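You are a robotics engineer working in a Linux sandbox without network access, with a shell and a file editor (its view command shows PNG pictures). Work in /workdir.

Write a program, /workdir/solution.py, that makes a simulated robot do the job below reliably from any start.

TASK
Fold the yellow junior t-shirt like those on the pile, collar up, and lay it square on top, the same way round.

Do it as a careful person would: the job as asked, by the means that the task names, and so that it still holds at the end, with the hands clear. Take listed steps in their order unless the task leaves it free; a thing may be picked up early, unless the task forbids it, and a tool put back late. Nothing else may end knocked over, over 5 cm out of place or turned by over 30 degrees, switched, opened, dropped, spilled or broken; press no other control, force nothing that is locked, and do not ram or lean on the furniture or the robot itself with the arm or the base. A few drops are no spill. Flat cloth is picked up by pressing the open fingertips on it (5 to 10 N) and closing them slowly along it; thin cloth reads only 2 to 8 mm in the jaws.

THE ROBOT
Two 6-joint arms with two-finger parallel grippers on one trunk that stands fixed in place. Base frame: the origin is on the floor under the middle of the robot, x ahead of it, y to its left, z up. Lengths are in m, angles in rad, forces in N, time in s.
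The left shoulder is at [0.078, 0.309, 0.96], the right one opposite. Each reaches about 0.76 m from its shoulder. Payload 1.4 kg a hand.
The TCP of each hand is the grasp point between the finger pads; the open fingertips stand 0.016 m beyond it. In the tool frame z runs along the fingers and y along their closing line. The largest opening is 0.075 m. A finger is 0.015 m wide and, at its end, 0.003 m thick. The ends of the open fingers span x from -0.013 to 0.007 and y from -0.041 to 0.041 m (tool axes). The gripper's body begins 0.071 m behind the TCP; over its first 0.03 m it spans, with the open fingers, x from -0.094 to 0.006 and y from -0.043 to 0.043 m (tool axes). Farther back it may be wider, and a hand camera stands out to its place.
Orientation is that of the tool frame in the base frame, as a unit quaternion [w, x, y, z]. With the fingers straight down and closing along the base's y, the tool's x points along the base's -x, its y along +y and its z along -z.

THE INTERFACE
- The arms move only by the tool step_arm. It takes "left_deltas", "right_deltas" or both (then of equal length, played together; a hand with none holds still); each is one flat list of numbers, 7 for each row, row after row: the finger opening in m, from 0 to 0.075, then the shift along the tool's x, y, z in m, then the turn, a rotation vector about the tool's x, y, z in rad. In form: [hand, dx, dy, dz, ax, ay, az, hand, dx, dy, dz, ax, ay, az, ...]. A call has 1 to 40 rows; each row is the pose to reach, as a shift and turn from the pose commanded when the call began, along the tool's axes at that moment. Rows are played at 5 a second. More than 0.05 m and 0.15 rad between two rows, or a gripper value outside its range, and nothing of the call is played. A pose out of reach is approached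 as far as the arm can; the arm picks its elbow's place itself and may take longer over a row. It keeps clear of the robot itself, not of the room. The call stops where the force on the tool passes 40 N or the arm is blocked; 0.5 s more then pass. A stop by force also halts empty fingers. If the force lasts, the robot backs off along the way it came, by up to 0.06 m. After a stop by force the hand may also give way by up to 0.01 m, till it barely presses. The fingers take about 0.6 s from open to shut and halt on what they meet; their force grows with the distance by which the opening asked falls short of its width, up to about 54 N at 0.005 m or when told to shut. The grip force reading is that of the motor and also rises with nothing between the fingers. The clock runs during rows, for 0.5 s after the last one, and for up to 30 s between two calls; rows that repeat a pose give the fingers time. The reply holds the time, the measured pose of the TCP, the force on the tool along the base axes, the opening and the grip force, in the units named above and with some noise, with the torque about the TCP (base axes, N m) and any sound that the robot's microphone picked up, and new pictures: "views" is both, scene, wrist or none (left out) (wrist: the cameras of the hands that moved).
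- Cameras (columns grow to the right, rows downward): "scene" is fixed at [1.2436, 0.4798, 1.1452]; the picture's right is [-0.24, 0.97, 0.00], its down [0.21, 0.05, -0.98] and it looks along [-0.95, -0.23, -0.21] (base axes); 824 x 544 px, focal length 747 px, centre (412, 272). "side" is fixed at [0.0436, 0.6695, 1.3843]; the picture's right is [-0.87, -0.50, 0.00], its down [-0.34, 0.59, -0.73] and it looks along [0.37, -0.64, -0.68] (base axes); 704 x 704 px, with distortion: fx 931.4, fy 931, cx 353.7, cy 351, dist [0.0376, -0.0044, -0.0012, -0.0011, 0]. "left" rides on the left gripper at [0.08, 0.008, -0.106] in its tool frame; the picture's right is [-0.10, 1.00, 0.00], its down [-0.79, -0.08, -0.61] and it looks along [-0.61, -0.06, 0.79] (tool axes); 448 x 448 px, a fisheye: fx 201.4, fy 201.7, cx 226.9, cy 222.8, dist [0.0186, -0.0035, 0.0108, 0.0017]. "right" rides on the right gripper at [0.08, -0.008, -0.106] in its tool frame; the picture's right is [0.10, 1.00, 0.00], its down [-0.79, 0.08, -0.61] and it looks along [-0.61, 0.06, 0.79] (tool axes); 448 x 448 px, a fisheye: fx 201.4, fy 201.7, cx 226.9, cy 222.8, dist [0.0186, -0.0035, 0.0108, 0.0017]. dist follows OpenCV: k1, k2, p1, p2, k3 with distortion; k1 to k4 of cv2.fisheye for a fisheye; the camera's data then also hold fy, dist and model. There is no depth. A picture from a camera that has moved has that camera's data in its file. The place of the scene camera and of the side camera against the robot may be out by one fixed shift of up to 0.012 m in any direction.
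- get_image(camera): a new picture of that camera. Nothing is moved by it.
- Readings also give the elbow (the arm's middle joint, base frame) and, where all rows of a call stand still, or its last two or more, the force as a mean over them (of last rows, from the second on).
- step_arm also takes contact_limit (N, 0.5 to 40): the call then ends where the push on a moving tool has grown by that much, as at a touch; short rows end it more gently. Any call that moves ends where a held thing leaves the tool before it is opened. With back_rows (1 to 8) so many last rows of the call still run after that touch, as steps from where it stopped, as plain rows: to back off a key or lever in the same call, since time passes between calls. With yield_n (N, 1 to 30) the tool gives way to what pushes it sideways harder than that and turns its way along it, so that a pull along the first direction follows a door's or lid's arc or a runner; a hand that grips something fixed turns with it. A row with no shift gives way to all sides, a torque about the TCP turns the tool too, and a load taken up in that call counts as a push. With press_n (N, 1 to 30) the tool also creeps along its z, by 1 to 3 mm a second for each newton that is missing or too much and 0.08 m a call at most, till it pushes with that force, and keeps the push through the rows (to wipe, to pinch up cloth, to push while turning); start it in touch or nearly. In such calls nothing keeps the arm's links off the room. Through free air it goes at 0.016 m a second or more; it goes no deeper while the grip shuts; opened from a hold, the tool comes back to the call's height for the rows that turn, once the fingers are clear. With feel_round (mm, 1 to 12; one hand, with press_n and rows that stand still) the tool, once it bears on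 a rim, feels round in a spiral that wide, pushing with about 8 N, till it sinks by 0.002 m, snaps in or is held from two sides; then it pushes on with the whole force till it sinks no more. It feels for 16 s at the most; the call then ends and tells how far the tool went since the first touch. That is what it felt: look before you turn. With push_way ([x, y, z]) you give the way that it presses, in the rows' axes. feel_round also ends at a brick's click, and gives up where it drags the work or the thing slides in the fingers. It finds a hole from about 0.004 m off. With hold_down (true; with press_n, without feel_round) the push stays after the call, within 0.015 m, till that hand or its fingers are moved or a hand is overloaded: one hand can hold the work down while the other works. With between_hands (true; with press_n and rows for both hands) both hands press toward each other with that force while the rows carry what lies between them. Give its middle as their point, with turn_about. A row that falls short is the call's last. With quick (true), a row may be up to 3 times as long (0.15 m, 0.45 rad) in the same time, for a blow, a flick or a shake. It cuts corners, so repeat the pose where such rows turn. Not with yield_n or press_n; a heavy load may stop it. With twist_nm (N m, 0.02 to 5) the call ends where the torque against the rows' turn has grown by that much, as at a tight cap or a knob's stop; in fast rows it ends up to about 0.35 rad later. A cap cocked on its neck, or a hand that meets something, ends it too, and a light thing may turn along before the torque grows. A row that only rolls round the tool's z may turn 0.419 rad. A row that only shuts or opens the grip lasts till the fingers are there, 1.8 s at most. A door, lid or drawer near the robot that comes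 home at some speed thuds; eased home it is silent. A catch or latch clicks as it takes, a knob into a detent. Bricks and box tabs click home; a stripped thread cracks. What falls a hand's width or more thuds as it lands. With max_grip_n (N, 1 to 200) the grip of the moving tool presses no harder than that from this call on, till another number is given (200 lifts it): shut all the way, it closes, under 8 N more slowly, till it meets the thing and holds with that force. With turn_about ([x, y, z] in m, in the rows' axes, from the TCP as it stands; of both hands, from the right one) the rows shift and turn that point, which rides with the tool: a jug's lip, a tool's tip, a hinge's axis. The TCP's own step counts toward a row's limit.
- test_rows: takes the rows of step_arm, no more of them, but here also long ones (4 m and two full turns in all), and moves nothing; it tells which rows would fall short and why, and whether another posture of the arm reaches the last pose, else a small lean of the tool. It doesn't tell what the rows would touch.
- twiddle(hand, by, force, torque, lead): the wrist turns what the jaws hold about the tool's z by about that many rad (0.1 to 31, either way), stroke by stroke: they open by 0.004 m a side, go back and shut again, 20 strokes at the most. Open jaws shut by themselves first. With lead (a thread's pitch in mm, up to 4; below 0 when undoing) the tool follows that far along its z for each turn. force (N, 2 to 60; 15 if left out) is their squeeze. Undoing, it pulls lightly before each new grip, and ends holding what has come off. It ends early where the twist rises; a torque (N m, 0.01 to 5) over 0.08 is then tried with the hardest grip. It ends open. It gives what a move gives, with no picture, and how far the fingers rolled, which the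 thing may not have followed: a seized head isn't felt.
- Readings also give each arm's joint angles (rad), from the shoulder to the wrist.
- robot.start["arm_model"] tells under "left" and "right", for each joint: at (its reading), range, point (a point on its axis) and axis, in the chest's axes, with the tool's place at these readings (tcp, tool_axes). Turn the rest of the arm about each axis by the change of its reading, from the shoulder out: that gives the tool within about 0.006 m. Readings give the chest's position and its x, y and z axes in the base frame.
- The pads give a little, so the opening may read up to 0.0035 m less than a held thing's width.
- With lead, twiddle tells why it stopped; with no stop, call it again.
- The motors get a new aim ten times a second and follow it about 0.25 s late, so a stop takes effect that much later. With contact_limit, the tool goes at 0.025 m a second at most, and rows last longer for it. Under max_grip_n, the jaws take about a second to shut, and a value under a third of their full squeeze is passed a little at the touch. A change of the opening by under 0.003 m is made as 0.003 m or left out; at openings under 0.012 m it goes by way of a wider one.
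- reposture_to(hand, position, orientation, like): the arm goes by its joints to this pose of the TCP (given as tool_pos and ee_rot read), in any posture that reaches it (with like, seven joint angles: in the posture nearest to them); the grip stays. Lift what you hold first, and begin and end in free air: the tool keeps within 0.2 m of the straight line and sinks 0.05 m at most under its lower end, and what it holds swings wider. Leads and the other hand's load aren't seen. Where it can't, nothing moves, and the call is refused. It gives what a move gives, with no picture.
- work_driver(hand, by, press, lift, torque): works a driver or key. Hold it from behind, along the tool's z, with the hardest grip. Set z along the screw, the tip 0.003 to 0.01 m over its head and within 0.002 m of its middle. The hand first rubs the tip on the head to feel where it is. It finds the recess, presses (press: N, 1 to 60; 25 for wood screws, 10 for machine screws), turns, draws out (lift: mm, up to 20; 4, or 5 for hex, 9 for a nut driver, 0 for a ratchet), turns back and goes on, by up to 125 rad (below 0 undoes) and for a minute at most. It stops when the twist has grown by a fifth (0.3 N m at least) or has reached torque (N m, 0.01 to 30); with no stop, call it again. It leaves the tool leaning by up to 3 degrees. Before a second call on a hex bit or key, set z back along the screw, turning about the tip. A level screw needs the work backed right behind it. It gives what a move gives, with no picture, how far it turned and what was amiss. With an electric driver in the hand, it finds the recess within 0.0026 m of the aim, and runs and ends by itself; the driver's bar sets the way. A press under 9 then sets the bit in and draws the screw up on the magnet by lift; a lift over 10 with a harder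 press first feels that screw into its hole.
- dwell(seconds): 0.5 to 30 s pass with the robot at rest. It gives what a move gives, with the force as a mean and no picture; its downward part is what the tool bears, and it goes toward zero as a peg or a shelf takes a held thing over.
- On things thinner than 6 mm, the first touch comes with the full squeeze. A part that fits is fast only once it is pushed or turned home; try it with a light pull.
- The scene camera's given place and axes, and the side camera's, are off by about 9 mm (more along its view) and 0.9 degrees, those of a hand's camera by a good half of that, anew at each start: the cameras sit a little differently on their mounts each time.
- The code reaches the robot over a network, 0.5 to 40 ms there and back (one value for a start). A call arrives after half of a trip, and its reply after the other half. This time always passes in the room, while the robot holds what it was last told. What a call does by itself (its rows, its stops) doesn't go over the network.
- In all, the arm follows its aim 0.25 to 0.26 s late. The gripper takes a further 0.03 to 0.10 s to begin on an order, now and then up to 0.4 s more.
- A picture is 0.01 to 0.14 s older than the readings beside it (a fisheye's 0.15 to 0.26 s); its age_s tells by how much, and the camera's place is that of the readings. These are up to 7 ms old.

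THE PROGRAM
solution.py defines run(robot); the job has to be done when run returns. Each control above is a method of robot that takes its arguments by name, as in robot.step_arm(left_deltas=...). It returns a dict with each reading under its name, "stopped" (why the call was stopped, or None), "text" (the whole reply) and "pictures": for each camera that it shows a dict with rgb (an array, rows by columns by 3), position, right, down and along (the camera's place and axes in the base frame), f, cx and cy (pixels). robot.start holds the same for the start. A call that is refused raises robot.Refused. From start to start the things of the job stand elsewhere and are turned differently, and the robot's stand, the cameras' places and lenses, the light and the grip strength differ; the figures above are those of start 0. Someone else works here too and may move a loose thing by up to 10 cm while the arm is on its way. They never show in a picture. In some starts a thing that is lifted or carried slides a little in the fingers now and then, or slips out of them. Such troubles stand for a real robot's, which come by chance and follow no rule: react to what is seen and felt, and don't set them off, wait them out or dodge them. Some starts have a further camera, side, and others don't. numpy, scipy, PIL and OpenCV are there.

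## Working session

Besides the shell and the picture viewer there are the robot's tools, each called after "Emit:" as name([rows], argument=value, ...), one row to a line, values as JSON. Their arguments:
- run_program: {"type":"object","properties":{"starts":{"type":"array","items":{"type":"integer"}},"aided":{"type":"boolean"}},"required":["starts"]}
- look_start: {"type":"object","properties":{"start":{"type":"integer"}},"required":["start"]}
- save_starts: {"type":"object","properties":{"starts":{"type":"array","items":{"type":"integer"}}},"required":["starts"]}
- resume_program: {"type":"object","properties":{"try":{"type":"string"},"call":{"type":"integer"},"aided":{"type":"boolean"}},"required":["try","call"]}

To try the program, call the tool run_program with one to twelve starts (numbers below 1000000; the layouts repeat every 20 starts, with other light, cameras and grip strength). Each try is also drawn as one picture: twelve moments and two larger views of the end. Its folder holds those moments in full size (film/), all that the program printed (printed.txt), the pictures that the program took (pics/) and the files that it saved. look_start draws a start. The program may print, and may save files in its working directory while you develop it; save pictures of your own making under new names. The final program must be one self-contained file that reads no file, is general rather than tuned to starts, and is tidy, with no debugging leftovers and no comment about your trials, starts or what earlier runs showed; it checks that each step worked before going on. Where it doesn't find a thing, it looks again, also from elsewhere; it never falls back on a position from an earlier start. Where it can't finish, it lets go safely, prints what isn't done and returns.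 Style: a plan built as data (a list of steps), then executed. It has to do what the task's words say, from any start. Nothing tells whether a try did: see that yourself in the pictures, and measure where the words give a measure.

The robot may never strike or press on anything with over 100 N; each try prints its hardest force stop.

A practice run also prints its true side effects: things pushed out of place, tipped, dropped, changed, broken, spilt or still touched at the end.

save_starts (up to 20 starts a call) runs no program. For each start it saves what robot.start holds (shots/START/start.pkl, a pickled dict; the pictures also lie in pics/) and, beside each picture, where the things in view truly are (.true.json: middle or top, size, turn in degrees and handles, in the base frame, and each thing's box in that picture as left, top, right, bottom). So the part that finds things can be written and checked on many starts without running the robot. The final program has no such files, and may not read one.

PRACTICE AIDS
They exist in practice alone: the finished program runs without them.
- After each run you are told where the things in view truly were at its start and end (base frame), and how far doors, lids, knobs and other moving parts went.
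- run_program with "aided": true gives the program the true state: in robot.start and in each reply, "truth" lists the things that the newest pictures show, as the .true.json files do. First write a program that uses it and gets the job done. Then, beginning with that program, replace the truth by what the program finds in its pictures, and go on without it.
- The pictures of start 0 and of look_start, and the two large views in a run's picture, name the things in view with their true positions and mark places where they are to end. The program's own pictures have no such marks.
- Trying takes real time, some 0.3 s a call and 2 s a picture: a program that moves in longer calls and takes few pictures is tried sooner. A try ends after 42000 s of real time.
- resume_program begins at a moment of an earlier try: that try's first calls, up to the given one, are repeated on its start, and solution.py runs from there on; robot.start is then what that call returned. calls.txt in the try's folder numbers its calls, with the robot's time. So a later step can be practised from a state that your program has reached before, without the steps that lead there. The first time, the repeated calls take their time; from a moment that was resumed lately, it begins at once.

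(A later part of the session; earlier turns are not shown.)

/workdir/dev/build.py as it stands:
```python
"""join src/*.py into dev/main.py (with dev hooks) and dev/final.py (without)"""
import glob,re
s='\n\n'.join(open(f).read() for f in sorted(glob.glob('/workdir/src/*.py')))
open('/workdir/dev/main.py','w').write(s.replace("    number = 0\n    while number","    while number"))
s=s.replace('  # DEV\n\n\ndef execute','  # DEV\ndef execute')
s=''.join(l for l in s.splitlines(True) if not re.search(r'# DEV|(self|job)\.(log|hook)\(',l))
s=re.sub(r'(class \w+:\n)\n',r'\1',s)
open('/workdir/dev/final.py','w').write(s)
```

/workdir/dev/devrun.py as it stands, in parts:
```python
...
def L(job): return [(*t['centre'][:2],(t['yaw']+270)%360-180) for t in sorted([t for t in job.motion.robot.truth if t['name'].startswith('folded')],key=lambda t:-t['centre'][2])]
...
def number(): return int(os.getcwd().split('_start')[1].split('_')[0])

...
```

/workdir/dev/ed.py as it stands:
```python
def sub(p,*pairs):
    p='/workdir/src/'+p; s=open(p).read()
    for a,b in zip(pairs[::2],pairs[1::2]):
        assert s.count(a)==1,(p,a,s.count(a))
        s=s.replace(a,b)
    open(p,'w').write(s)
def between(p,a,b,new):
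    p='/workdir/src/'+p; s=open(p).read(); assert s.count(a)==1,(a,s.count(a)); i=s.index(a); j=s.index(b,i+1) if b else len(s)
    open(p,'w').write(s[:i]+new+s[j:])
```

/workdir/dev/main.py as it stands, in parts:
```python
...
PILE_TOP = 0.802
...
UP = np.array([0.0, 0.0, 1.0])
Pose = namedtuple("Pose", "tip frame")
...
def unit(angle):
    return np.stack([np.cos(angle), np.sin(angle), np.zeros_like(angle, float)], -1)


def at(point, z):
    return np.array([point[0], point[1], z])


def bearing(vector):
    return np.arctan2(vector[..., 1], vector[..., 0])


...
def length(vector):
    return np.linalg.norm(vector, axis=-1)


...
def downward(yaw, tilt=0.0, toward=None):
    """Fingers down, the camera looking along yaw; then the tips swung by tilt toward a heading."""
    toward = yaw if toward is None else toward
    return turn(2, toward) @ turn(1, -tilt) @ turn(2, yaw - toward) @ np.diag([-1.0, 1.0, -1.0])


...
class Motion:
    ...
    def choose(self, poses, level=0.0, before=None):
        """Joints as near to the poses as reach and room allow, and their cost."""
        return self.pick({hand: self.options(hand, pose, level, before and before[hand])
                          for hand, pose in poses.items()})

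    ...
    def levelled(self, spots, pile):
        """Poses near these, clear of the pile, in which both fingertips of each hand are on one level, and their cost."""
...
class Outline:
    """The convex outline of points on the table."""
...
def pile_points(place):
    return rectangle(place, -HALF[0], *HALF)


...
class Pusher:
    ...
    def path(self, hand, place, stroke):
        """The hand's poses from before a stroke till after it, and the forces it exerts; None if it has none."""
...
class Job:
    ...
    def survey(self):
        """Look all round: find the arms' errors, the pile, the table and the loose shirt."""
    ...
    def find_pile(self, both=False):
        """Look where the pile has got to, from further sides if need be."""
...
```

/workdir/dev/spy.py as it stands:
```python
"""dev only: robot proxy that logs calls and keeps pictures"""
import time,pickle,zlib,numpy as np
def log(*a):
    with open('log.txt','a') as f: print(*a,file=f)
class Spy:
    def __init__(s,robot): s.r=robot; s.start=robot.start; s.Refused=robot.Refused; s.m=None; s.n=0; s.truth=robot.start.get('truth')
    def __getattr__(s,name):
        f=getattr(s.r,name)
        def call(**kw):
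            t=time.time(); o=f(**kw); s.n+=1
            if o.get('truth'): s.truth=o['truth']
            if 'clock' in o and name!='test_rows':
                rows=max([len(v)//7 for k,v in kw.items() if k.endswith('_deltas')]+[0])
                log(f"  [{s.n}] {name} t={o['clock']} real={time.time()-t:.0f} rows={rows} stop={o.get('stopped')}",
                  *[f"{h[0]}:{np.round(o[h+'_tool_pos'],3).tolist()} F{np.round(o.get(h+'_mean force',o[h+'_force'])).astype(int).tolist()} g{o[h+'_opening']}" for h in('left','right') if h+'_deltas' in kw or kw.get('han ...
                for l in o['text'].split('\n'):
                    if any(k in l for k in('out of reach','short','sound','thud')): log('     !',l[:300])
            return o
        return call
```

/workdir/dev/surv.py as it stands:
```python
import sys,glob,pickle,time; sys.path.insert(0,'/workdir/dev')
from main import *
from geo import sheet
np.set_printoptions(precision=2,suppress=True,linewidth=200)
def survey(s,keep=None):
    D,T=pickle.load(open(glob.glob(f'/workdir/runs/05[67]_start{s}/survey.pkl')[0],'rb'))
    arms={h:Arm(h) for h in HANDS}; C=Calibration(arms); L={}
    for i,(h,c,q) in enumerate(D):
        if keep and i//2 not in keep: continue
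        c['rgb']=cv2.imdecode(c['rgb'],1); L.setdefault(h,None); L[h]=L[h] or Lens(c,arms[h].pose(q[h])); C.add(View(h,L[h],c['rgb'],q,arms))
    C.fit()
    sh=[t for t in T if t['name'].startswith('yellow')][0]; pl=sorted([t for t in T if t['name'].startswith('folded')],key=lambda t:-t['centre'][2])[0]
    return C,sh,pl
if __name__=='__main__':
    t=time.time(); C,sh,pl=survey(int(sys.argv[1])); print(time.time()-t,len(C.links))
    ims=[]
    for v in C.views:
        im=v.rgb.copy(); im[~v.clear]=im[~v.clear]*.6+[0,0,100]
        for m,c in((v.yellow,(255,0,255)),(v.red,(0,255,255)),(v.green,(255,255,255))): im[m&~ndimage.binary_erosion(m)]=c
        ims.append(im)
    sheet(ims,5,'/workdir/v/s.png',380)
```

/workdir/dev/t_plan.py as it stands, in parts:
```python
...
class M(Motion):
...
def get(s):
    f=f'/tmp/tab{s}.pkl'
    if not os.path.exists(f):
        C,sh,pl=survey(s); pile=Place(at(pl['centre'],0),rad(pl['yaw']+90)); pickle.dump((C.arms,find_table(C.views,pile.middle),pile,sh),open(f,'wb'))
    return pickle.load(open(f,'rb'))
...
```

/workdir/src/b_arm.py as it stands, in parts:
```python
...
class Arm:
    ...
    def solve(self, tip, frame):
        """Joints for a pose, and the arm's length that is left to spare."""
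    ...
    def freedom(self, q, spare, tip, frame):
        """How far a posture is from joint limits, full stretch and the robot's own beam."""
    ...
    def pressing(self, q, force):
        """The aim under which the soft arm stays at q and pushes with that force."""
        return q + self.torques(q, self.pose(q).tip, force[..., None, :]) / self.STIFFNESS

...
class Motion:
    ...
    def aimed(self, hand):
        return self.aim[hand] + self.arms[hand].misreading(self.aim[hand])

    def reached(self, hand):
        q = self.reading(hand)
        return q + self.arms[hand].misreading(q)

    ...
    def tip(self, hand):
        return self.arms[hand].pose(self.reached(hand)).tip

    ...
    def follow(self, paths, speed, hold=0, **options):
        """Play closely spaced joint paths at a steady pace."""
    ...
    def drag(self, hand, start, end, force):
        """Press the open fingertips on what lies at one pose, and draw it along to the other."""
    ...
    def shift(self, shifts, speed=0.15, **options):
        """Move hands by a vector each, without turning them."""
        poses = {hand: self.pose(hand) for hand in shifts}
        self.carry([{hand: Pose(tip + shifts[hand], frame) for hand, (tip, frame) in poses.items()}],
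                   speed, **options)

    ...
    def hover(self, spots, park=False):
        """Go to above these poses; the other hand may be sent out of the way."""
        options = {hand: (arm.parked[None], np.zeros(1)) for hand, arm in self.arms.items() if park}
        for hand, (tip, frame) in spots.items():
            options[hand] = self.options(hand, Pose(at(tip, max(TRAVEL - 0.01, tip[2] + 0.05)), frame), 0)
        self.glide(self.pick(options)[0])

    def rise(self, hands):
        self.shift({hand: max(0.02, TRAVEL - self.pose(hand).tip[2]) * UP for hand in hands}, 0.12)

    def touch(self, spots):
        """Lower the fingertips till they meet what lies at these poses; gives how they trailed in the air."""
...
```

```bash
cd /workdir; for s in 86 26 6; do echo == $s; tail -9 runs/091_start$s/log.txt | cut -c1-420; done; tail -12 runs/091_start4/log.txt | cut -c1-250; ls runs/091_start86 runs/091_start86/film
```

```text
== 86
site (0.610 -0.180 90)
   DRAG 20 [ 0.574 -0.067  0.   ]
  [11] step_arm t=53.2 real=4 rows=13 stop=None l:[0.68, 0.012, 0.908] F[-8, 3, -1] g0.075 r:[0.354, -0.419, 0.973] F[3, -1, 0] g0.0153
  [12] step_arm t=54.5 real=1 rows=4 stop=None l:[0.68, 0.012, 0.851] F[-6, 2, 0] g0.075
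  [13] step_arm t=55.6 real=1 rows=3 stop=None l:[0.684, 0.012, 0.823] F[2, -1, 1] g0.075
  [14] step_arm t=59.6 real=10 rows=17 stop=None l:[0.684, 0.012, 0.806] F[1, -2, 15] g0.075
  [15] step_arm t=61.3 real=4 rows=6 stop=None l:[0.661, -0.042, 0.803] F[0, -1, 18] g0.075
  [16] step_arm t=64.0 real=11 rows=11 stop=stopped in row 11 (left hand): the force on the tool passed its limit at 245 N (the readings are from after the stop); the commanded pose is now the measured one l:[0.536, -0.094, 0.766] F[1, -3, 0] g0.075
Setback('a move ended early (stopped in row 11 (left hand): the force on the tool passed its limit at 245 N (the readings are from after the stop); the commanded pose is now the measured one)')
== 26
site (0.610 -0.180 90)
   DRAG 20 [ 0.573 -0.085  0.   ]
  [11] step_arm t=53.2 real=3 rows=13 stop=None l:[0.679, 0.014, 0.91] F[-8, 2, 0] g0.075 r:[0.353, -0.419, 0.971] F[3, 0, 1] g0.0147
  [12] step_arm t=54.6 real=1 rows=4 stop=None l:[0.681, 0.013, 0.853] F[-7, 2, 0] g0.075
  [13] step_arm t=56.0 real=2 rows=4 stop=None l:[0.682, 0.014, 0.823] F[-5, 3, 2] g0.075
  [14] step_arm t=60.1 real=11 rows=18 stop=None l:[0.689, 0.012, 0.803] F[-2, 1, 18] g0.075
  [15] step_arm t=61.9 real=4 rows=6 stop=None l:[0.66, -0.045, 0.803] F[3, -2, 19] g0.075
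  [16] step_arm t=64.4 real=13 rows=12 stop=stopped in row 10 (left hand): the force on the tool passed its limit at 90 N (the readings are from after the stop); the commanded pose is now the measured one l:[0.547, -0.096, 0.767] F[1, 0, 1] g0.075
Setback('a move ended early (stopped in row 10 (left hand): the force on the tool passed its limit at 90 N (the readings are from after the stop); the commanded pose is now the measured one)')
== 6
site (0.610 -0.180 90)
   DRAG 20 [ 0.571 -0.063  0.   ]
  [11] step_arm t=53.0 real=4 rows=13 stop=None l:[0.677, 0.019, 0.915] F[-8, 4, -1] g0.075 r:[0.357, -0.419, 0.972] F[3, -2, 1] g0.0151
  [12] step_arm t=54.3 real=1 rows=4 stop=None l:[0.679, 0.017, 0.86] F[-2, 0, 1] g0.075
  [13] step_arm t=55.5 real=1 rows=3 stop=None l:[0.68, 0.018, 0.829] F[-2, 0, 2] g0.075
  [14] step_arm t=59.6 real=11 rows=18 stop=None l:[0.685, 0.017, 0.803] F[1, 0, 18] g0.075
  [15] step_arm t=61.3 real=4 rows=6 stop=None l:[0.658, -0.035, 0.804] F[3, -1, 17] g0.075
  [16] step_arm t=64.1 real=17 rows=11 stop=stopped in row 11 (left hand): the force on the tool passed its limit at 134 N (the readings are from after the stop); the commanded pose is now the measured one l:[0.52, -0.091, 0.765] F[2, -3, 3] g0.075
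Setback('a move ended early (stopped in row 11 (left hand): the force on the tool passed its limit at 134 N (the readings are from after the stop); the commanded pose is now the measured one)')
   DRAG 20 [ 0.586 -0.104  0.   ]
  [11] step_arm t=52.1 real=3 rows=13 stop=None l:[0.357, 0.42, 0.98] F[3, 1, 1] g0.0154 r:[0.674, -0.083, 0.91] F[-2, 0, 0] g0.0748
  [12] step_arm t=53.4 real=1 rows=4 stop=None r:[0.675, -0.083, 0.852] F[-3, -1, 1] g0.0748
  [13] step_arm t=54.5 real=1 rows=3 stop=None r:[0.681, -0.082, 0.828] F[0, 0, 1] g0.0748
  [14] step_arm t=58.2 real=9 rows=15 stop=None r:[0.67, -0.085, 0.808] F[0, 1, 20] g0.0748
  [15] step_arm t=59.5 real=4 rows=4 stop=None r:[0.668, -0.081, 0.806] F[1, 0, 23] g0.0748
  [16] step_arm t=61.7 real=5 rows=8 stop=None r:[0.614, -0.089, 0.809] F[9, 1, 17] g0.0748
  [17] step_arm t=64.8 real=9 rows=13 stop=None r:[0.586, -0.101, 0.824] F[-1, 0, -1] g0.0748
    dragged [ 0.002  0.001 -0.003]
  [18] step_arm t=66.2 real=2 rows=4 stop=None r:[0.581, -0.104, 0.907] F[9, 4, 1] g0.0748
  [19] step_arm t=69.5 real=3 rows=14 stop=None l:[0.356, 0.42, 0.98] F[2, 1, 1] g0.0154 r:[0.606, -0.05, 0.953] F[-5, -3, -1] g0.0151
  pile (0.601 -0.104 52) true (0.606 -0.107 52) (0.604 -0.103 53) (0.613 -0.102 51)
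runs/091_start86:
calls.txt
film
film.png
log.txt
pics
printed.txt
solution.py

runs/091_start86/film:
00_0s.png
01_6s.png
02_6s.png
03_12s.png
04_22s.png
05_32s.png
06_32s.png
07_48s.png
08_53s.png
09_60s.png
10_60s.png
11_64s.png
```

View /workdir/runs/091_start86/film.png

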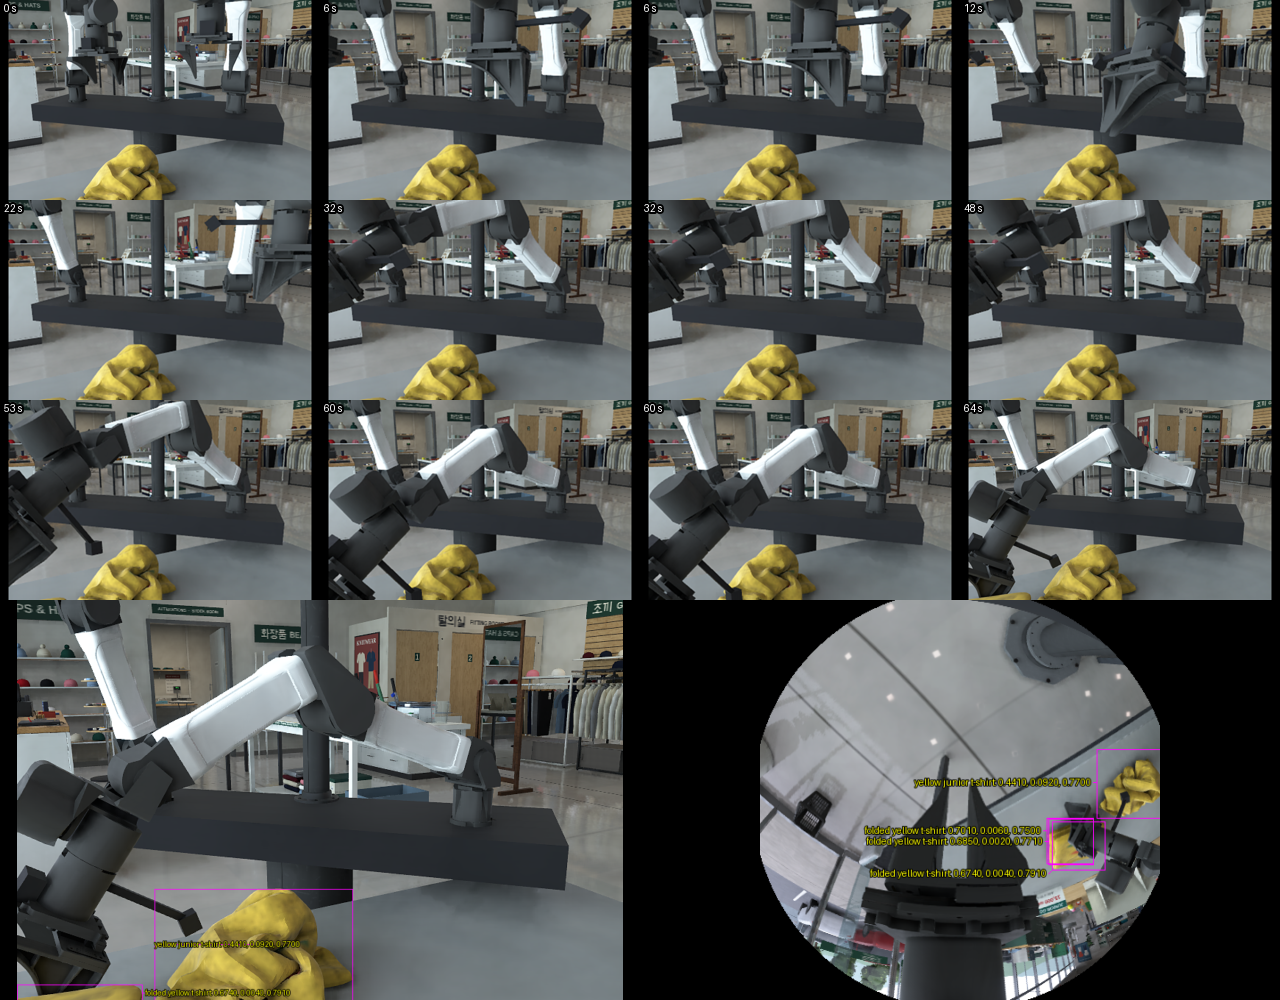

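```bash
cd /workdir/dev; cat > /tmp/e1.py <<'EOF'
from ed import *
between('b_arm.py','    def drag(self','    def shift(self','''    def drag(self, hand, spot, shift, force):
        """Press the fingertips on what lies at a pose, and draw them along in short steps till they have gone that far."""
        self.hover({hand: spot}, park=True)
        self.touch({hand: spot})
        arm, start, way = self.arms[hand], self.tip(hand), shift / length(shift)
        for ahead in np.arange(0, length(shift) + 0.08, 0.015):
            aim = arm.pressing(arm.solve(start + ahead * way, spot.frame)[0], -force * UP)
            self.follow({hand: np.array([self.aimed(hand), aim])}, 0.08)
            if (self.tip(hand) - start) @ way > length(shift) - 0.01:
                break
        self.log('    dragged', ahead, self.tip(hand) - start)  # DEV
        self.follow({hand: np.array([self.aimed(hand), self.reached(hand)])}, 0.1)
        self.rise([hand])

''')
EOF
PYTHONPATH=. python3 /tmp/e1.py && python3 build.py
cat > ../solution.py <<'EOF'
import sys; sys.path.insert(0,'/workdir/dev')
from devrun import *
def run(robot):
    job,_=start(robot); job.survey(); job.find_pile(); m=job.motion; h='right'; a=job.arms[h]; k=0
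    p0=job.pile.middle.copy()
    for tilt in (0,20,35,50,-12):
      for jaws in (.075,.002):
        for way in (0,90):
            T=L(job); c=at(T[0],PILE_TOP); b=bearing(c-a.base); f=downward(b,rad(tilt)); q,sp=a.solve(c,f)
            if a.freedom(q,sp,c,f)<.03: log('V',tilt,jaws,way,'no posture'); continue
            d=unit(b+rad(way)); d*=-1 if (c-p0)@d>-.005 else 1
            m.jaws[h]=jaws
            try: m.drag(h,Pose(c,f),.05*d,20)
            except Setback as e: log('V',repr(e)); return
            m.robot.get_image(camera=h); N=L(job)
            log('V',tilt,jaws,way,'sign %+d'%np.sign(d@unit(b+rad(way))),'moved',[round(1e3*float((np.array(n[:2])-t[:2])@d[:2])) for n,t in zip(N,T)])
EOF
```

```text
(no output)
```

Emit:
run_program(starts=[2,7,13,33], aided=true)

```text
start 2: the program ran to its end; ended at 177 s after 147 calls; force stops 1, the hardest at 44 N; side effects: junior pile is still touched; picture: runs/092_start2/film.png
truly, at the start (base frame, m): yellow junior t-shirt middle [0.389, 0.029, 0.77], its own corners (two of the hem, then the upper outer ends) [[0.353, 0.024, 0.742], [0.397, 0.006, 0.742], [0.436, -0.049, 0.741], [0.376, 0.124, 0.741]], the middle of its top edge [0.451, 0.051, 0.741], 20% lying open; folded yellow t-shirt middle [0.436, -0.319, 0.792], turned -114.0 degrees; folded yellow t-shirt middle [0.433, -0.317, 0.771], turned -113.0 degrees; folded yellow t-shirt middle [0.436, -0.323, 0.75], turned -115.0 degrees
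truly, at the end (base frame, m): yellow junior t-shirt middle [0.389, 0.029, 0.77], its own corners (two of the hem, then the upper outer ends) [[0.353, 0.024, 0.742], [0.397, 0.006, 0.742], [0.436, -0.049, 0.741], [0.376, 0.124, 0.741]], the middle of its top edge [0.451, 0.051, 0.741], 20% lying open; folded yellow t-shirt middle [0.405, -0.312, 0.789], turned -113.0 degrees; folded yellow t-shirt middle [0.401, -0.31, 0.771], turned -112.0 degrees; folded yellow t-shirt middle [0.404, -0.316, 0.75], turned -115.0 degrees

start 7: the program ran to its end; ended at 120 s after 81 calls; force stops 1, the hardest at 41 N; side effects: junior pile is still touched; picture: runs/092_start7/film.png
truly, at the start (base frame, m): yellow junior t-shirt middle [0.558, 0.028, 0.77], its own corners (two of the hem, then the upper outer ends) [[0.527, 0.009, 0.742], [0.574, 0.01, 0.742], [0.632, -0.026, 0.741], [0.509, 0.11, 0.741]], the middle of its top edge [0.606, 0.072, 0.741], 20% lying open; folded yellow t-shirt middle [0.557, -0.33, 0.792], turned -103.0 degrees
truly, at the end (base frame, m): yellow junior t-shirt middle [0.558, 0.028, 0.77], its own corners (two of the hem, then the upper outer ends) [[0.527, 0.009, 0.742], [0.574, 0.01, 0.742], [0.632, -0.026, 0.741], [0.509, 0.11, 0.741]], the middle of its top edge [0.606, 0.072, 0.741], 20% lying open; folded yellow t-shirt middle [0.518, -0.312, 0.789], turned -102.0 degrees; folded yellow t-shirt middle [0.515, -0.319, 0.771], turned -101.0 degrees; folded yellow t-shirt middle [0.52, -0.324, 0.75], turned -103.0 degrees

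start 13: the program ran to its end; ended at 185 s after 154 calls; force stops 1, the hardest at 42 N; side effects: junior pile is still touched; picture: runs/092_start13/film.png
truly, at the start (base frame, m): yellow junior t-shirt middle [0.534, 0.145, 0.77], its own corners (two of the hem, then the upper outer ends) [[0.498, 0.152, 0.742], [0.533, 0.12, 0.742], [0.55, 0.055, 0.741], [0.555, 0.238, 0.741]], the middle of its top edge [0.599, 0.142, 0.741], 20% lying open; folded yellow t-shirt middle [0.504, -0.154, 0.792], turned -104.0 degrees; folded yellow t-shirt middle [0.502, -0.159, 0.771], turned -103.0 degrees; folded yellow t-shirt middle [0.507, -0.164, 0.75], turned -105.0 degrees
truly, at the end (base frame, m): yellow junior t-shirt middle [0.534, 0.145, 0.77], its own corners (two of the hem, then the upper outer ends) [[0.498, 0.152, 0.742], [0.533, 0.12, 0.742], [0.55, 0.055, 0.741], [0.555, 0.238, 0.741]], the middle of its top edge [0.599, 0.142, 0.741], 20% lying open; folded yellow t-shirt middle [0.476, -0.16, 0.789], turned -103.0 degrees; folded yellow t-shirt middle [0.473, -0.166, 0.771], turned -102.0 degrees; folded yellow t-shirt middle [0.477, -0.172, 0.75], turned -105.0 degrees

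start 33: the program ran to its end; ended at 183 s after 150 calls; force stops 1, the hardest at 41 N; side effects: junior pile is still touched; picture: runs/092_start33/film.png
truly, at the start (base frame, m): yellow junior t-shirt middle [0.534, 0.145, 0.77], its own corners (two of the hem, then the upper outer ends) [[0.498, 0.152, 0.742], [0.533, 0.12, 0.742], [0.55, 0.055, 0.741], [0.555, 0.238, 0.741]], the middle of its top edge [0.599, 0.142, 0.741], 20% lying open; folded yellow t-shirt middle [0.504, -0.154, 0.792], turned -104.0 degrees; folded yellow t-shirt middle [0.502, -0.159, 0.771], turned -103.0 degrees; folded yellow t-shirt middle [0.507, -0.164, 0.75], turned -105.0 degrees
truly, at the end (base frame, m): yellow junior t-shirt middle [0.534, 0.145, 0.77], its own corners (two of the hem, then the upper outer ends) [[0.498, 0.152, 0.742], [0.533, 0.12, 0.742], [0.55, 0.055, 0.741], [0.555, 0.238, 0.741]], the middle of its top edge [0.599, 0.142, 0.741], 20% lying open; folded yellow t-shirt middle [0.463, -0.141, 0.789], turned -103.0 degrees; folded yellow t-shirt middle [0.461, -0.149, 0.771], turned -101.0 degrees; folded yellow t-shirt middle [0.466, -0.155, 0.75], turned -104.0 degrees
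```

```bash
cd /workdir; for s in 2 7 13 33; do echo == $s; grep "^V\|dragged" runs/092_start$s/log.txt | tr -d '\n' | sed 's/    dragged/\n/g' | cut -c1-150; done
```

```text
== 2

 0.105 [-0.045  0.001 -0.002]V 0 0.075 0 sign -1 moved [36, 36, 36]
 0.105 [-0.009 -0.047  0.004]V 0 0.075 90 sign -1 moved [39, 37, 37]
 0.12 [ 0.003 -0.001 -0.004]V 0 0.002 0 sign +1 moved [2, 3, 2]
 0.105 [-0.001  0.051 -0.004]V 0 0.002 90 sign +1 moved [43, 41, 41]
 0.12 [ 0.002 -0.    -0.011]V 20 0.075 0 sign +1 moved [1, 0, 0]
 0.12 [-0.003 -0.053  0.003]V 20 0.075 90 sign -1 moved [43, 41, 41]
 0.12 [ 0.003 -0.001 -0.008]V 20 0.002 0 sign +1 moved [1, 0, 0]
 0.105 [ 0.002  0.048 -0.006]V 20 0.002 90 sign +1 moved [43, 41, 41]V Setback('a move ended early (stopped in row 1 (right hand): the force on the to
== 7
V 0 0.075 0 no postureV 0 0.075 90 no postureV 0 0.002 0 no postureV 0 0.002 90 no posture
 0.09 [-0.055  0.003 -0.008]V 20 0.075 0 sign -1 moved [47, 47, 46]
 0.12 [-0.005 -0.032  0.003]V 20 0.075 90 sign -1 moved [22, 21, 21]
 0.12 [ 0.003 -0.001 -0.011]V 20 0.002 0 sign +1 moved [3, 2, 2]
 0.12 [ 0.     0.044 -0.008]V 20 0.002 90 sign +1 moved [36, 35, 35]V Setback('a move ended early (stopped in row 1 (right hand): the force on the too
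== 13

 0.105 [-0.038 -0.012 -0.005]V 0 0.075 0 sign -1 moved [32, 32, 32]
 0.12 [ 0.01  -0.054  0.002]V 0 0.075 90 sign -1 moved [49, 47, 47]
 0.12 [-0.004 -0.001 -0.007]V 0 0.002 0 sign +1 moved [0, 0, 0]
 0.12 [-0.02   0.045 -0.005]V 0 0.002 90 sign +1 moved [44, 41, 42]
 0.12 [ 0.002  0.002 -0.007]V 20 0.075 0 sign +1 moved [1, 0, 0]
 0.12 [ 0.007 -0.036  0.   ]V 20 0.075 90 sign -1 moved [28, 27, 27]
 0.12 [ 0.003  0.001 -0.008]V 20 0.002 0 sign +1 moved [1, 0, 0]
 0.12 [-0.015  0.034 -0.008]V 20 0.002 90 sign +1 moved [35, 34, 34]V Setback('a move ended early (stopped in row 1 (right hand): the force on the too
== 33

 0.105 [-0.038 -0.012 -0.006]V 0 0.075 0 sign -1 moved [32, 32, 32]
 0.105 [ 0.007 -0.04   0.001]V 0 0.075 90 sign -1 moved [34, 34, 32]
 0.12 [ 0.002  0.001 -0.005]V 0 0.002 0 sign +1 moved [0, 0, 0]
 0.12 [-0.021  0.046 -0.004]V 0 0.002 90 sign +1 moved [47, 43, 42]
 0.12 [ 0.001  0.002 -0.011]V 20 0.075 0 sign +1 moved [1, 0, 0]
 0.12 [ 0.007 -0.034  0.001]V 20 0.075 90 sign -1 moved [25, 23, 24]
 0.12 [-0.    -0.    -0.011]V 20 0.002 0 sign +1 moved [0, 0, 0]
 0.12 [-0.018  0.038 -0.008]V 20 0.002 90 sign +1 moved [36, 34, 34]V Setback('a move ended early (stopped in row 1 (right hand): the force on the too
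```

```bash
cd /workdir/dev; cat > ../solution.py <<'EOF'
import sys; sys.path.insert(0,'/workdir/dev')
from devrun import *
def run(robot):
    job,_=start(robot); job.survey(); job.find_pile(); m=job.motion
    h,jaws,off,yaw=[('right',.075,0,0),('left',.075,0,0),('right',.002,0,0),('right',.075,.03,0),('left',.002,.03,0),('right',.002,0,90),('left',.002,0,-90),('left',.075,.03,0)][number()//20%8]
    a=job.arms[h]
    for k in range(3):
        T=L(job); c=at(job.pile.middle,PILE_TOP); b=bearing(c-a.base); c=c-off*unit(b)
        pose=Pose(c,downward(b+rad(yaw)))
        spot=m.levelled({h:pose},Outline(pile_points(job.pile)))[0][h] if yaw==0 else a.pose(m.choose({h:pose})[0][h])
        d=-unit(b) if k==0 else unit(rad(-140))
        m.jaws[h]=jaws
        try: m.drag(h,spot,.055*d,16)
        except Setback as e: log('V',repr(e)); return
        job.find_pile(); N=L(job)
        log('V',h,jaws,off,yaw,'tilt %d level %.2f'%(np.degrees(np.arccos(-spot.frame[2,2])),spot.frame[2,1]),'moved',[round(1e3*float((np.array(n[:2])-t[:2])@d[:2])) for n,t in zip(N,T)],[round(n[2]-t[2]) for n,t in zip(N,T)])
EOF
```

```text
(no output)
```

Emit:
run_program(starts=[6,26,46,66,86,106,126,146], aided=true)

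```text
start 6: the program ran to its end; ended at 60 s after 15 calls; force stops 0; side effects: junior pile is still touched; picture: runs/093_start6/film.png
truly, at the start (base frame, m): yellow junior t-shirt middle [0.441, 0.092, 0.77], its own corners (two of the hem, then the upper outer ends) [[0.41, 0.074, 0.742], [0.457, 0.073, 0.742], [0.513, 0.035, 0.741], [0.395, 0.176, 0.741]], the middle of its top edge [0.491, 0.134, 0.741], 21% lying open
truly, at the end (base frame, m): yellow junior t-shirt middle [0.441, 0.092, 0.77], its own corners (two of the hem, then the upper outer ends) [[0.41, 0.074, 0.742], [0.457, 0.073, 0.742], [0.513, 0.035, 0.741], [0.395, 0.176, 0.741]], the middle of its top edge [0.491, 0.134, 0.741], 21% lying open; folded yellow t-shirt middle [0.692, 0.012, 0.791], turned -59.0 degrees; folded yellow t-shirt middle [0.694, 0.006, 0.771], turned -57.0 degrees; folded yellow t-shirt middle [0.701, 0.006, 0.75], turned -60.0 degrees

start 26: the program ran to its end; ended at 107 s after 43 calls; force stops 0; side effects: none; picture: runs/093_start26/film.png
truly, at the start (base frame, m): yellow junior t-shirt middle [0.441, 0.092, 0.77], its own corners (two of the hem, then the upper outer ends) [[0.41, 0.074, 0.742], [0.457, 0.073, 0.742], [0.513, 0.035, 0.741], [0.395, 0.176, 0.741]], the middle of its top edge [0.491, 0.134, 0.741], 21% lying open
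truly, at the end (base frame, m): yellow junior t-shirt middle [0.441, 0.092, 0.77], its own corners (two of the hem, then the upper outer ends) [[0.41, 0.074, 0.742], [0.457, 0.073, 0.742], [0.513, 0.035, 0.741], [0.395, 0.176, 0.741]], the middle of its top edge [0.491, 0.134, 0.741], 21% lying open; folded yellow t-shirt middle [0.692, 0.012, 0.792], turned -59.0 degrees; folded yellow t-shirt middle [0.694, 0.006, 0.771], turned -57.0 degrees; folded yellow t-shirt middle [0.701, 0.006, 0.75], turned -60.0 degrees

start 46: the program ran to its end; ended at 111 s after 43 calls; force stops 0; side effects: none; picture: runs/093_start46/film.png
truly, at the start (base frame, m): yellow junior t-shirt middle [0.441, 0.092, 0.77], its own corners (two of the hem, then the upper outer ends) [[0.41, 0.074, 0.742], [0.457, 0.073, 0.742], [0.513, 0.035, 0.741], [0.395, 0.176, 0.741]], the middle of its top edge [0.491, 0.134, 0.741], 21% lying open
truly, at the end (base frame, m): yellow junior t-shirt middle [0.441, 0.092, 0.77], its own corners (two of the hem, then the upper outer ends) [[0.41, 0.074, 0.742], [0.457, 0.073, 0.742], [0.513, 0.035, 0.741], [0.395, 0.176, 0.741]], the middle of its top edge [0.491, 0.134, 0.741], 21% lying open; folded yellow t-shirt middle [0.692, 0.012, 0.792], turned -59.0 degrees; folded yellow t-shirt middle [0.695, 0.007, 0.771], turned -57.0 degrees; folded yellow t-shirt middle [0.701, 0.006, 0.75], turned -60.0 degrees

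start 66: the program ran to its end; ended at 112 s after 43 calls; force stops 0; side effects: none; picture: runs/093_start66/film.png
truly, at the start (base frame, m): yellow junior t-shirt middle [0.441, 0.092, 0.77], its own corners (two of the hem, then the upper outer ends) [[0.41, 0.074, 0.742], [0.457, 0.073, 0.742], [0.513, 0.035, 0.741], [0.395, 0.176, 0.741]], the middle of its top edge [0.491, 0.134, 0.741], 21% lying open
truly, at the end (base frame, m): yellow junior t-shirt middle [0.441, 0.092, 0.77], its own corners (two of the hem, then the upper outer ends) [[0.41, 0.074, 0.742], [0.457, 0.073, 0.742], [0.513, 0.035, 0.741], [0.395, 0.176, 0.741]], the middle of its top edge [0.491, 0.134, 0.741], 21% lying open; folded yellow t-shirt middle [0.693, 0.012, 0.792], turned -58.0 degrees; folded yellow t-shirt middle [0.695, 0.007, 0.771], turned -57.0 degrees; folded yellow t-shirt middle [0.701, 0.006, 0.75], turned -60.0 degrees

start 86: the program ran to its end; ended at 104 s after 43 calls; force stops 0; side effects: none; picture: runs/093_start86/film.png
truly, at the start (base frame, m): yellow junior t-shirt middle [0.441, 0.092, 0.77], its own corners (two of the hem, then the upper outer ends) [[0.41, 0.074, 0.742], [0.457, 0.073, 0.742], [0.513, 0.035, 0.741], [0.395, 0.176, 0.741]], the middle of its top edge [0.491, 0.134, 0.741], 21% lying open
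truly, at the end (base frame, m): yellow junior t-shirt middle [0.441, 0.092, 0.77], its own corners (two of the hem, then the upper outer ends) [[0.41, 0.074, 0.742], [0.457, 0.073, 0.742], [0.513, 0.035, 0.741], [0.395, 0.176, 0.741]], the middle of its top edge [0.491, 0.134, 0.741], 21% lying open; folded yellow t-shirt middle [0.692, 0.012, 0.792], turned -59.0 degrees; folded yellow t-shirt middle [0.694, 0.006, 0.771], turned -58.0 degrees; folded yellow t-shirt middle [0.701, 0.006, 0.75], turned -60.0 degrees

start 106: the program ran to its end; ended at 115 s after 45 calls; force stops 0; side effects: none; picture: runs/093_start106/film.png
truly, at the start (base frame, m): yellow junior t-shirt middle [0.441, 0.092, 0.77], its own corners (two of the hem, then the upper outer ends) [[0.41, 0.074, 0.742], [0.457, 0.073, 0.742], [0.513, 0.035, 0.741], [0.395, 0.176, 0.741]], the middle of its top edge [0.491, 0.134, 0.741], 21% lying open
truly, at the end (base frame, m): yellow junior t-shirt middle [0.441, 0.092, 0.77], its own corners (two of the hem, then the upper outer ends) [[0.41, 0.074, 0.742], [0.457, 0.073, 0.742], [0.513, 0.035, 0.741], [0.395, 0.176, 0.741]], the middle of its top edge [0.491, 0.134, 0.741], 21% lying open; folded yellow t-shirt middle [0.655, 0.007, 0.792], turned -50.0 degrees; folded yellow t-shirt middle [0.655, 0.003, 0.771], turned -48.0 degrees; folded yellow t-shirt middle [0.665, 0.002, 0.75], turned -51.0 degrees

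start 126: the program ran to its end; ended at 93 s after 43 calls; force stops 0; side effects: none; picture: runs/093_start126/film.png
truly, at the start (base frame, m): yellow junior t-shirt middle [0.441, 0.092, 0.77], its own corners (two of the hem, then the upper outer ends) [[0.41, 0.074, 0.742], [0.457, 0.073, 0.742], [0.513, 0.035, 0.741], [0.395, 0.176, 0.741]], the middle of its top edge [0.491, 0.134, 0.741], 21% lying open
truly, at the end (base frame, m): yellow junior t-shirt middle [0.441, 0.092, 0.77], its own corners (two of the hem, then the upper outer ends) [[0.41, 0.074, 0.742], [0.457, 0.073, 0.742], [0.513, 0.035, 0.741], [0.395, 0.176, 0.741]], the middle of its top edge [0.491, 0.134, 0.741], 21% lying open; folded yellow t-shirt middle [0.692, 0.011, 0.792], turned -58.0 degrees; folded yellow t-shirt middle [0.697, 0.006, 0.771], turned -57.0 degrees; folded yellow t-shirt middle [0.703, 0.006, 0.75], turned -60.0 degrees

start 146: the program ran to its end; ended at 107 s after 44 calls; force stops 0; side effects: none; picture: runs/093_start146/film.png
truly, at the start (base frame, m): yellow junior t-shirt middle [0.441, 0.092, 0.77], its own corners (two of the hem, then the upper outer ends) [[0.41, 0.074, 0.742], [0.457, 0.073, 0.742], [0.513, 0.035, 0.741], [0.395, 0.176, 0.741]], the middle of its top edge [0.491, 0.134, 0.741], 21% lying open
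truly, at the end (base frame, m): yellow junior t-shirt middle [0.441, 0.092, 0.77], its own corners (two of the hem, then the upper outer ends) [[0.41, 0.074, 0.742], [0.457, 0.073, 0.742], [0.513, 0.035, 0.741], [0.395, 0.176, 0.741]], the middle of its top edge [0.491, 0.134, 0.741], 21% lying open; folded yellow t-shirt middle [0.692, 0.012, 0.792], turned -58.0 degrees; folded yellow t-shirt middle [0.694, 0.006, 0.771], turned -57.0 degrees; folded yellow t-shirt middle [0.701, 0.006, 0.75], turned -60.0 degrees
```

```bash
cd /workdir; for s in 6 26 46 66 86 106 126 146; do echo; echo == $s; grep "^V\|dragged" runs/093_start$s/log.txt | tr -d '\n' | sed 's/    dragged/\n/g' | cut -c1-150; done
```

```text
== 6
V Setback('a move ended early (stopped in row 1 (right hand): the arm was blocked (hand on something outside); the commanded pose is now the measured 

== 26

 0.06 [-0.049  0.02  -0.015]V left 0.075 0 0 tilt 51 level -0.00 moved [0, 0, 0] [0, 0, 0]
 0.06 [-0.039 -0.043 -0.017]V left 0.075 0 0 tilt 51 level 0.00 moved [0, 0, 0] [0, 0, 0]
 0.06 [-0.038 -0.043 -0.017]V left 0.075 0 0 tilt 51 level 0.00 moved [0, 0, 0] [0, 0, 0]

== 46

 0.06 [-0.048 -0.028 -0.015]V right 0.002 0 0 tilt 68 level 0.13 moved [0, 0, 0] [0, 0, 0]
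 0.06 [-0.039 -0.039 -0.015]V right 0.002 0 0 tilt 68 level 0.13 moved [0, 0, 0] [0, 0, 0]
 0.06 [-0.039 -0.04  -0.014]V right 0.002 0 0 tilt 68 level 0.13 moved [0, -1, 0] [0, 0, 0]

== 66

 0.06 [-0.038 -0.03  -0.017]V right 0.075 0.03 0 tilt 61 level 0.18 moved [0, -1, 0] [1, 0, 0]
 0.06 [-0.029 -0.044 -0.017]V right 0.075 0.03 0 tilt 61 level 0.18 moved [0, -1, 0] [0, 0, 0]
 0.06 [-0.029 -0.043 -0.017]V right 0.075 0.03 0 tilt 61 level 0.18 moved [-1, 0, 0] [0, 0, 0]

== 86

 0.06 [-0.046  0.02  -0.013]V left 0.002 0.03 0 tilt 44 level 0.00 moved [0, 0, 0] [0, 0, 0]
 0.06 [-0.035 -0.044 -0.014]V left 0.002 0.03 0 tilt 44 level 0.00 moved [0, 0, 0] [0, 0, 0]
 0.06 [-0.035 -0.043 -0.013]V left 0.002 0.03 0 tilt 43 level 0.00 moved [0, 0, 0] [0, -1, 0]

== 106

 0.06 [-0.053 -0.019 -0.026]V right 0.002 0 90 tilt 60 level -0.80 moved [38, 38, 37] [10, 9, 10]
 0.06 [-0.044 -0.029 -0.014]V right 0.002 0 90 tilt 46 level -0.69 moved [-1, -1, -1] [0, 0, 0]
 0.06 [-0.045 -0.031 -0.015]V right 0.002 0 90 tilt 53 level -0.72 moved [-2, -1, -2] [-1, 0, -1]

== 126

 0.06 [-0.055  0.024 -0.023]V left 0.002 0 -90 tilt 43 level 0.69 moved [0, -1, -1] [1, 0, 0]
 0.06 [-0.04  -0.043 -0.02 ]V left 0.002 0 -90 tilt 43 level 0.69 moved [0, -1, 0] [0, 0, 0]
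 0.06 [-0.041 -0.043 -0.019]V left 0.002 0 -90 tilt 43 level 0.69 moved [1, -1, -1] [0, 0, 0]

== 146

 0.06 [-0.047  0.019 -0.013]V left 0.075 0.03 0 tilt 44 level -0.00 moved [0, 0, 0] [0, 0, 0]
 0.06 [-0.039 -0.044 -0.018]V left 0.075 0.03 0 tilt 44 level 0.00 moved [0, 0, 0] [1, 0, 0]
 0.06 [-0.037 -0.043 -0.015]V left 0.075 0.03 0 tilt 44 level -0.00 moved [0, 0, 0] [0, 0, 0]
```

```bash
cd /workdir/dev; cat > t_drag.py <<'EOF'
from t_plan import *
for s in (4,6):
    arms,T,pile,sh=get(s); m=M(arms)
    for h in HANDS:
        a=arms[h]; out=[]
        for off in (0,.02,.04,.06,.08):
            c=at(pile.middle,PILE_TOP); b=bearing(c-a.base); c=c-off*unit(b)
            sp,cost=m.levelled({h:Pose(c,downward(b))},Outline(pile_points(pile))); f=sp[h].frame
            mt=[]
            for yaw in (0,60,90,115,-60,-90,-115):
                t=rad(np.arange(0,80.)); F=downward(b+rad(yaw)+0*t,t,b+0*t); q,spare=a.solve(c,F); ok=(spare>.003)&(a.freedom(q,1,np.tile(c,(80,1)),F)>.02)
                mt.append(int(np.argmax(ok)) if ok.any() else -1)
            print(s,h,off,'r %.3f tilt %d lvl %.2f cost %.1f'%(length((c-a.base)[:2]),np.degrees(np.arccos(-f[2,2])),f[2,1],cost),mt)
EOF
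python3 t_drag.py; grep -n "^ *\(9\|1[0-6]\)[ :.]" ../runs/064_start6/calls.txt | cut -c1-300; sed -n 9,22p ../runs/064_start6/log.txt | cut -c1-200
```

```text
4 left 0 r 0.740 tilt 68 lvl -0.00 cost 1.4 [62, 59, 55, 51, 59, 55, 51]
4 left 0.02 r 0.720 tilt 59 lvl -0.00 cost 1.1 [56, 52, 48, 44, 52, 48, 44]
4 left 0.04 r 0.700 tilt 51 lvl -0.00 cost 0.8 [50, 46, 42, 38, 46, 42, 38]
4 left 0.06 r 0.680 tilt 47 lvl -0.00 cost 0.7 [45, 41, 36, 32, 41, 36, 32]
4 left 0.08 r 0.660 tilt 44 lvl 0.00 cost 0.6 [40, 36, 31, 27, 36, 31, 27]
4 right 0 r 0.659 tilt 44 lvl 0.00 cost 0.6 [39, 35, 31, 27, 35, 31, 27]
4 right 0.02 r 0.639 tilt 40 lvl 0.00 cost 0.5 [35, 31, 26, 22, 31, 26, 22]
4 right 0.04 r 0.619 tilt 32 lvl 0.00 cost 0.3 [30, 26, 22, 18, 26, 22, 18]
4 right 0.06 r 0.599 tilt 27 lvl 0.00 cost 0.2 [26, 22, 17, 13, 22, 17, 13]
4 right 0.08 r 0.579 tilt 23 lvl 0.00 cost 0.2 [21, 17, 13, 9, 17, 13, 9]
6 left 0 r 0.690 tilt 51 lvl 0.00 cost 1.0 [47, 43, 39, 35, 43, 39, 35]
6 left 0.02 r 0.670 tilt 48 lvl 0.00 cost 0.7 [42, 38, 34, 30, 38, 34, 30]
6 left 0.04 r 0.650 tilt 40 lvl 0.00 cost 0.5 [37, 33, 29, 25, 33, 29, 25]
6 left 0.06 r 0.630 tilt 36 lvl 0.00 cost 0.4 [33, 29, 24, 20, 29, 24, 20]
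6 left 0.08 r 0.610 tilt 31 lvl 0.00 cost 0.3 [28, 24, 20, 16, 24, 20, 16]
6 right 0 r 0.708 tilt 56 lvl 0.00 cost 1.0 [52, 48, 44, 40, 48, 44, 40]
6 right 0.02 r 0.688 tilt 51 lvl 0.00 cost 0.8 [47, 43, 39, 35, 43, 39, 35]
6 right 0.04 r 0.668 tilt 44 lvl 0.00 cost 0.6 [42, 38, 33, 29, 38, 33, 29]
6 right 0.06 r 0.648 tilt 39 lvl -0.00 cost 0.5 [37, 33, 29, 25, 33, 29, 25]
6 right 0.08 r 0.628 tilt 36 lvl -0.00 cost 0.4 [32, 28, 24, 20, 28, 24, 20]
9:9 36.3 s step_arm
10:10 37.6 s step_arm
11:11 38.4 s step_arm
12:12 46.9 s step_arm
13:13 49.1 s step_arm
14:14 51.0 s step_arm
15:15 52.5 s step_arm
16:16 56.9 s step_arm
  [8] step_arm t=35.0 real=6 rows=13 stop=None l:[0.358, 0.42, 0.971] F[5, 2, 1] g0.0151 r:[0.673, 0.002, 0.899] F[-9, -4, 1] g0.075
  [9] step_arm t=36.3 real=1 rows=4 stop=None r:[0.678, 0.005, 0.851] F[-1, 1, 1] g0.075
  [10] step_arm t=37.6 real=1 rows=4 stop=None r:[0.677, 0.005, 0.814] F[-1, -1, 3] g0.075
  [11] step_arm t=38.4 real=2 rows=1 stop=None r:[0.68, 0.006, 0.812] F[-6, -2, 4] g0.075
  [12] step_arm t=46.9 real=22 rows=40 stop=None r:[0.605, -0.126, 0.804] F[7, 6, 17] g0.075
  [13] step_arm t=49.1 real=5 rows=8 stop=None r:[0.614, -0.114, 0.811] F[1, 1, 12] g0.0745
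  [14] step_arm t=51.0 real=4 rows=7 stop=None r:[0.618, -0.111, 0.818] F[-8, -3, 0] g0.075
  [15] step_arm t=52.5 real=3 rows=5 stop=None r:[0.61, -0.113, 0.896] F[-1, 0, -2] g0.075
  [16] step_arm t=56.9 real=4 rows=19 stop=None l:[0.357, 0.42, 0.971] F[2, 0, 1] g0.0151 r:[0.613, -0.173, 0.942] F[7, 1, 0] g0.0146
  expected (0.580 -0.120 60) seen (0.629 -0.033 38) true (0.627 -0.036 39) (0.629 -0.039 40) (0.638 -0.041 38)
  [17] step_arm t=60.0 real=2 rows=12 stop=None l:[0.357, 0.42, 0.971] F[2, 0, 0] g0.0151 r:[0.615, -0.04, 0.903] F[-11, -6, -1] g0.075
  [18] step_arm t=61.3 real=1 rows=4 stop=None r:[0.619, -0.037, 0.854] F[5, 3, 2] g0.075
  [19] step_arm t=62.7 real=1 rows=4 stop=None r:[0.619, -0.037, 0.817] F[1, 0, 2] g0.075
  [20] step_arm t=63.4 real=2 rows=1 stop=None r:[0.62, -0.036, 0.814] F[-6, -2, 3] g0.075
```

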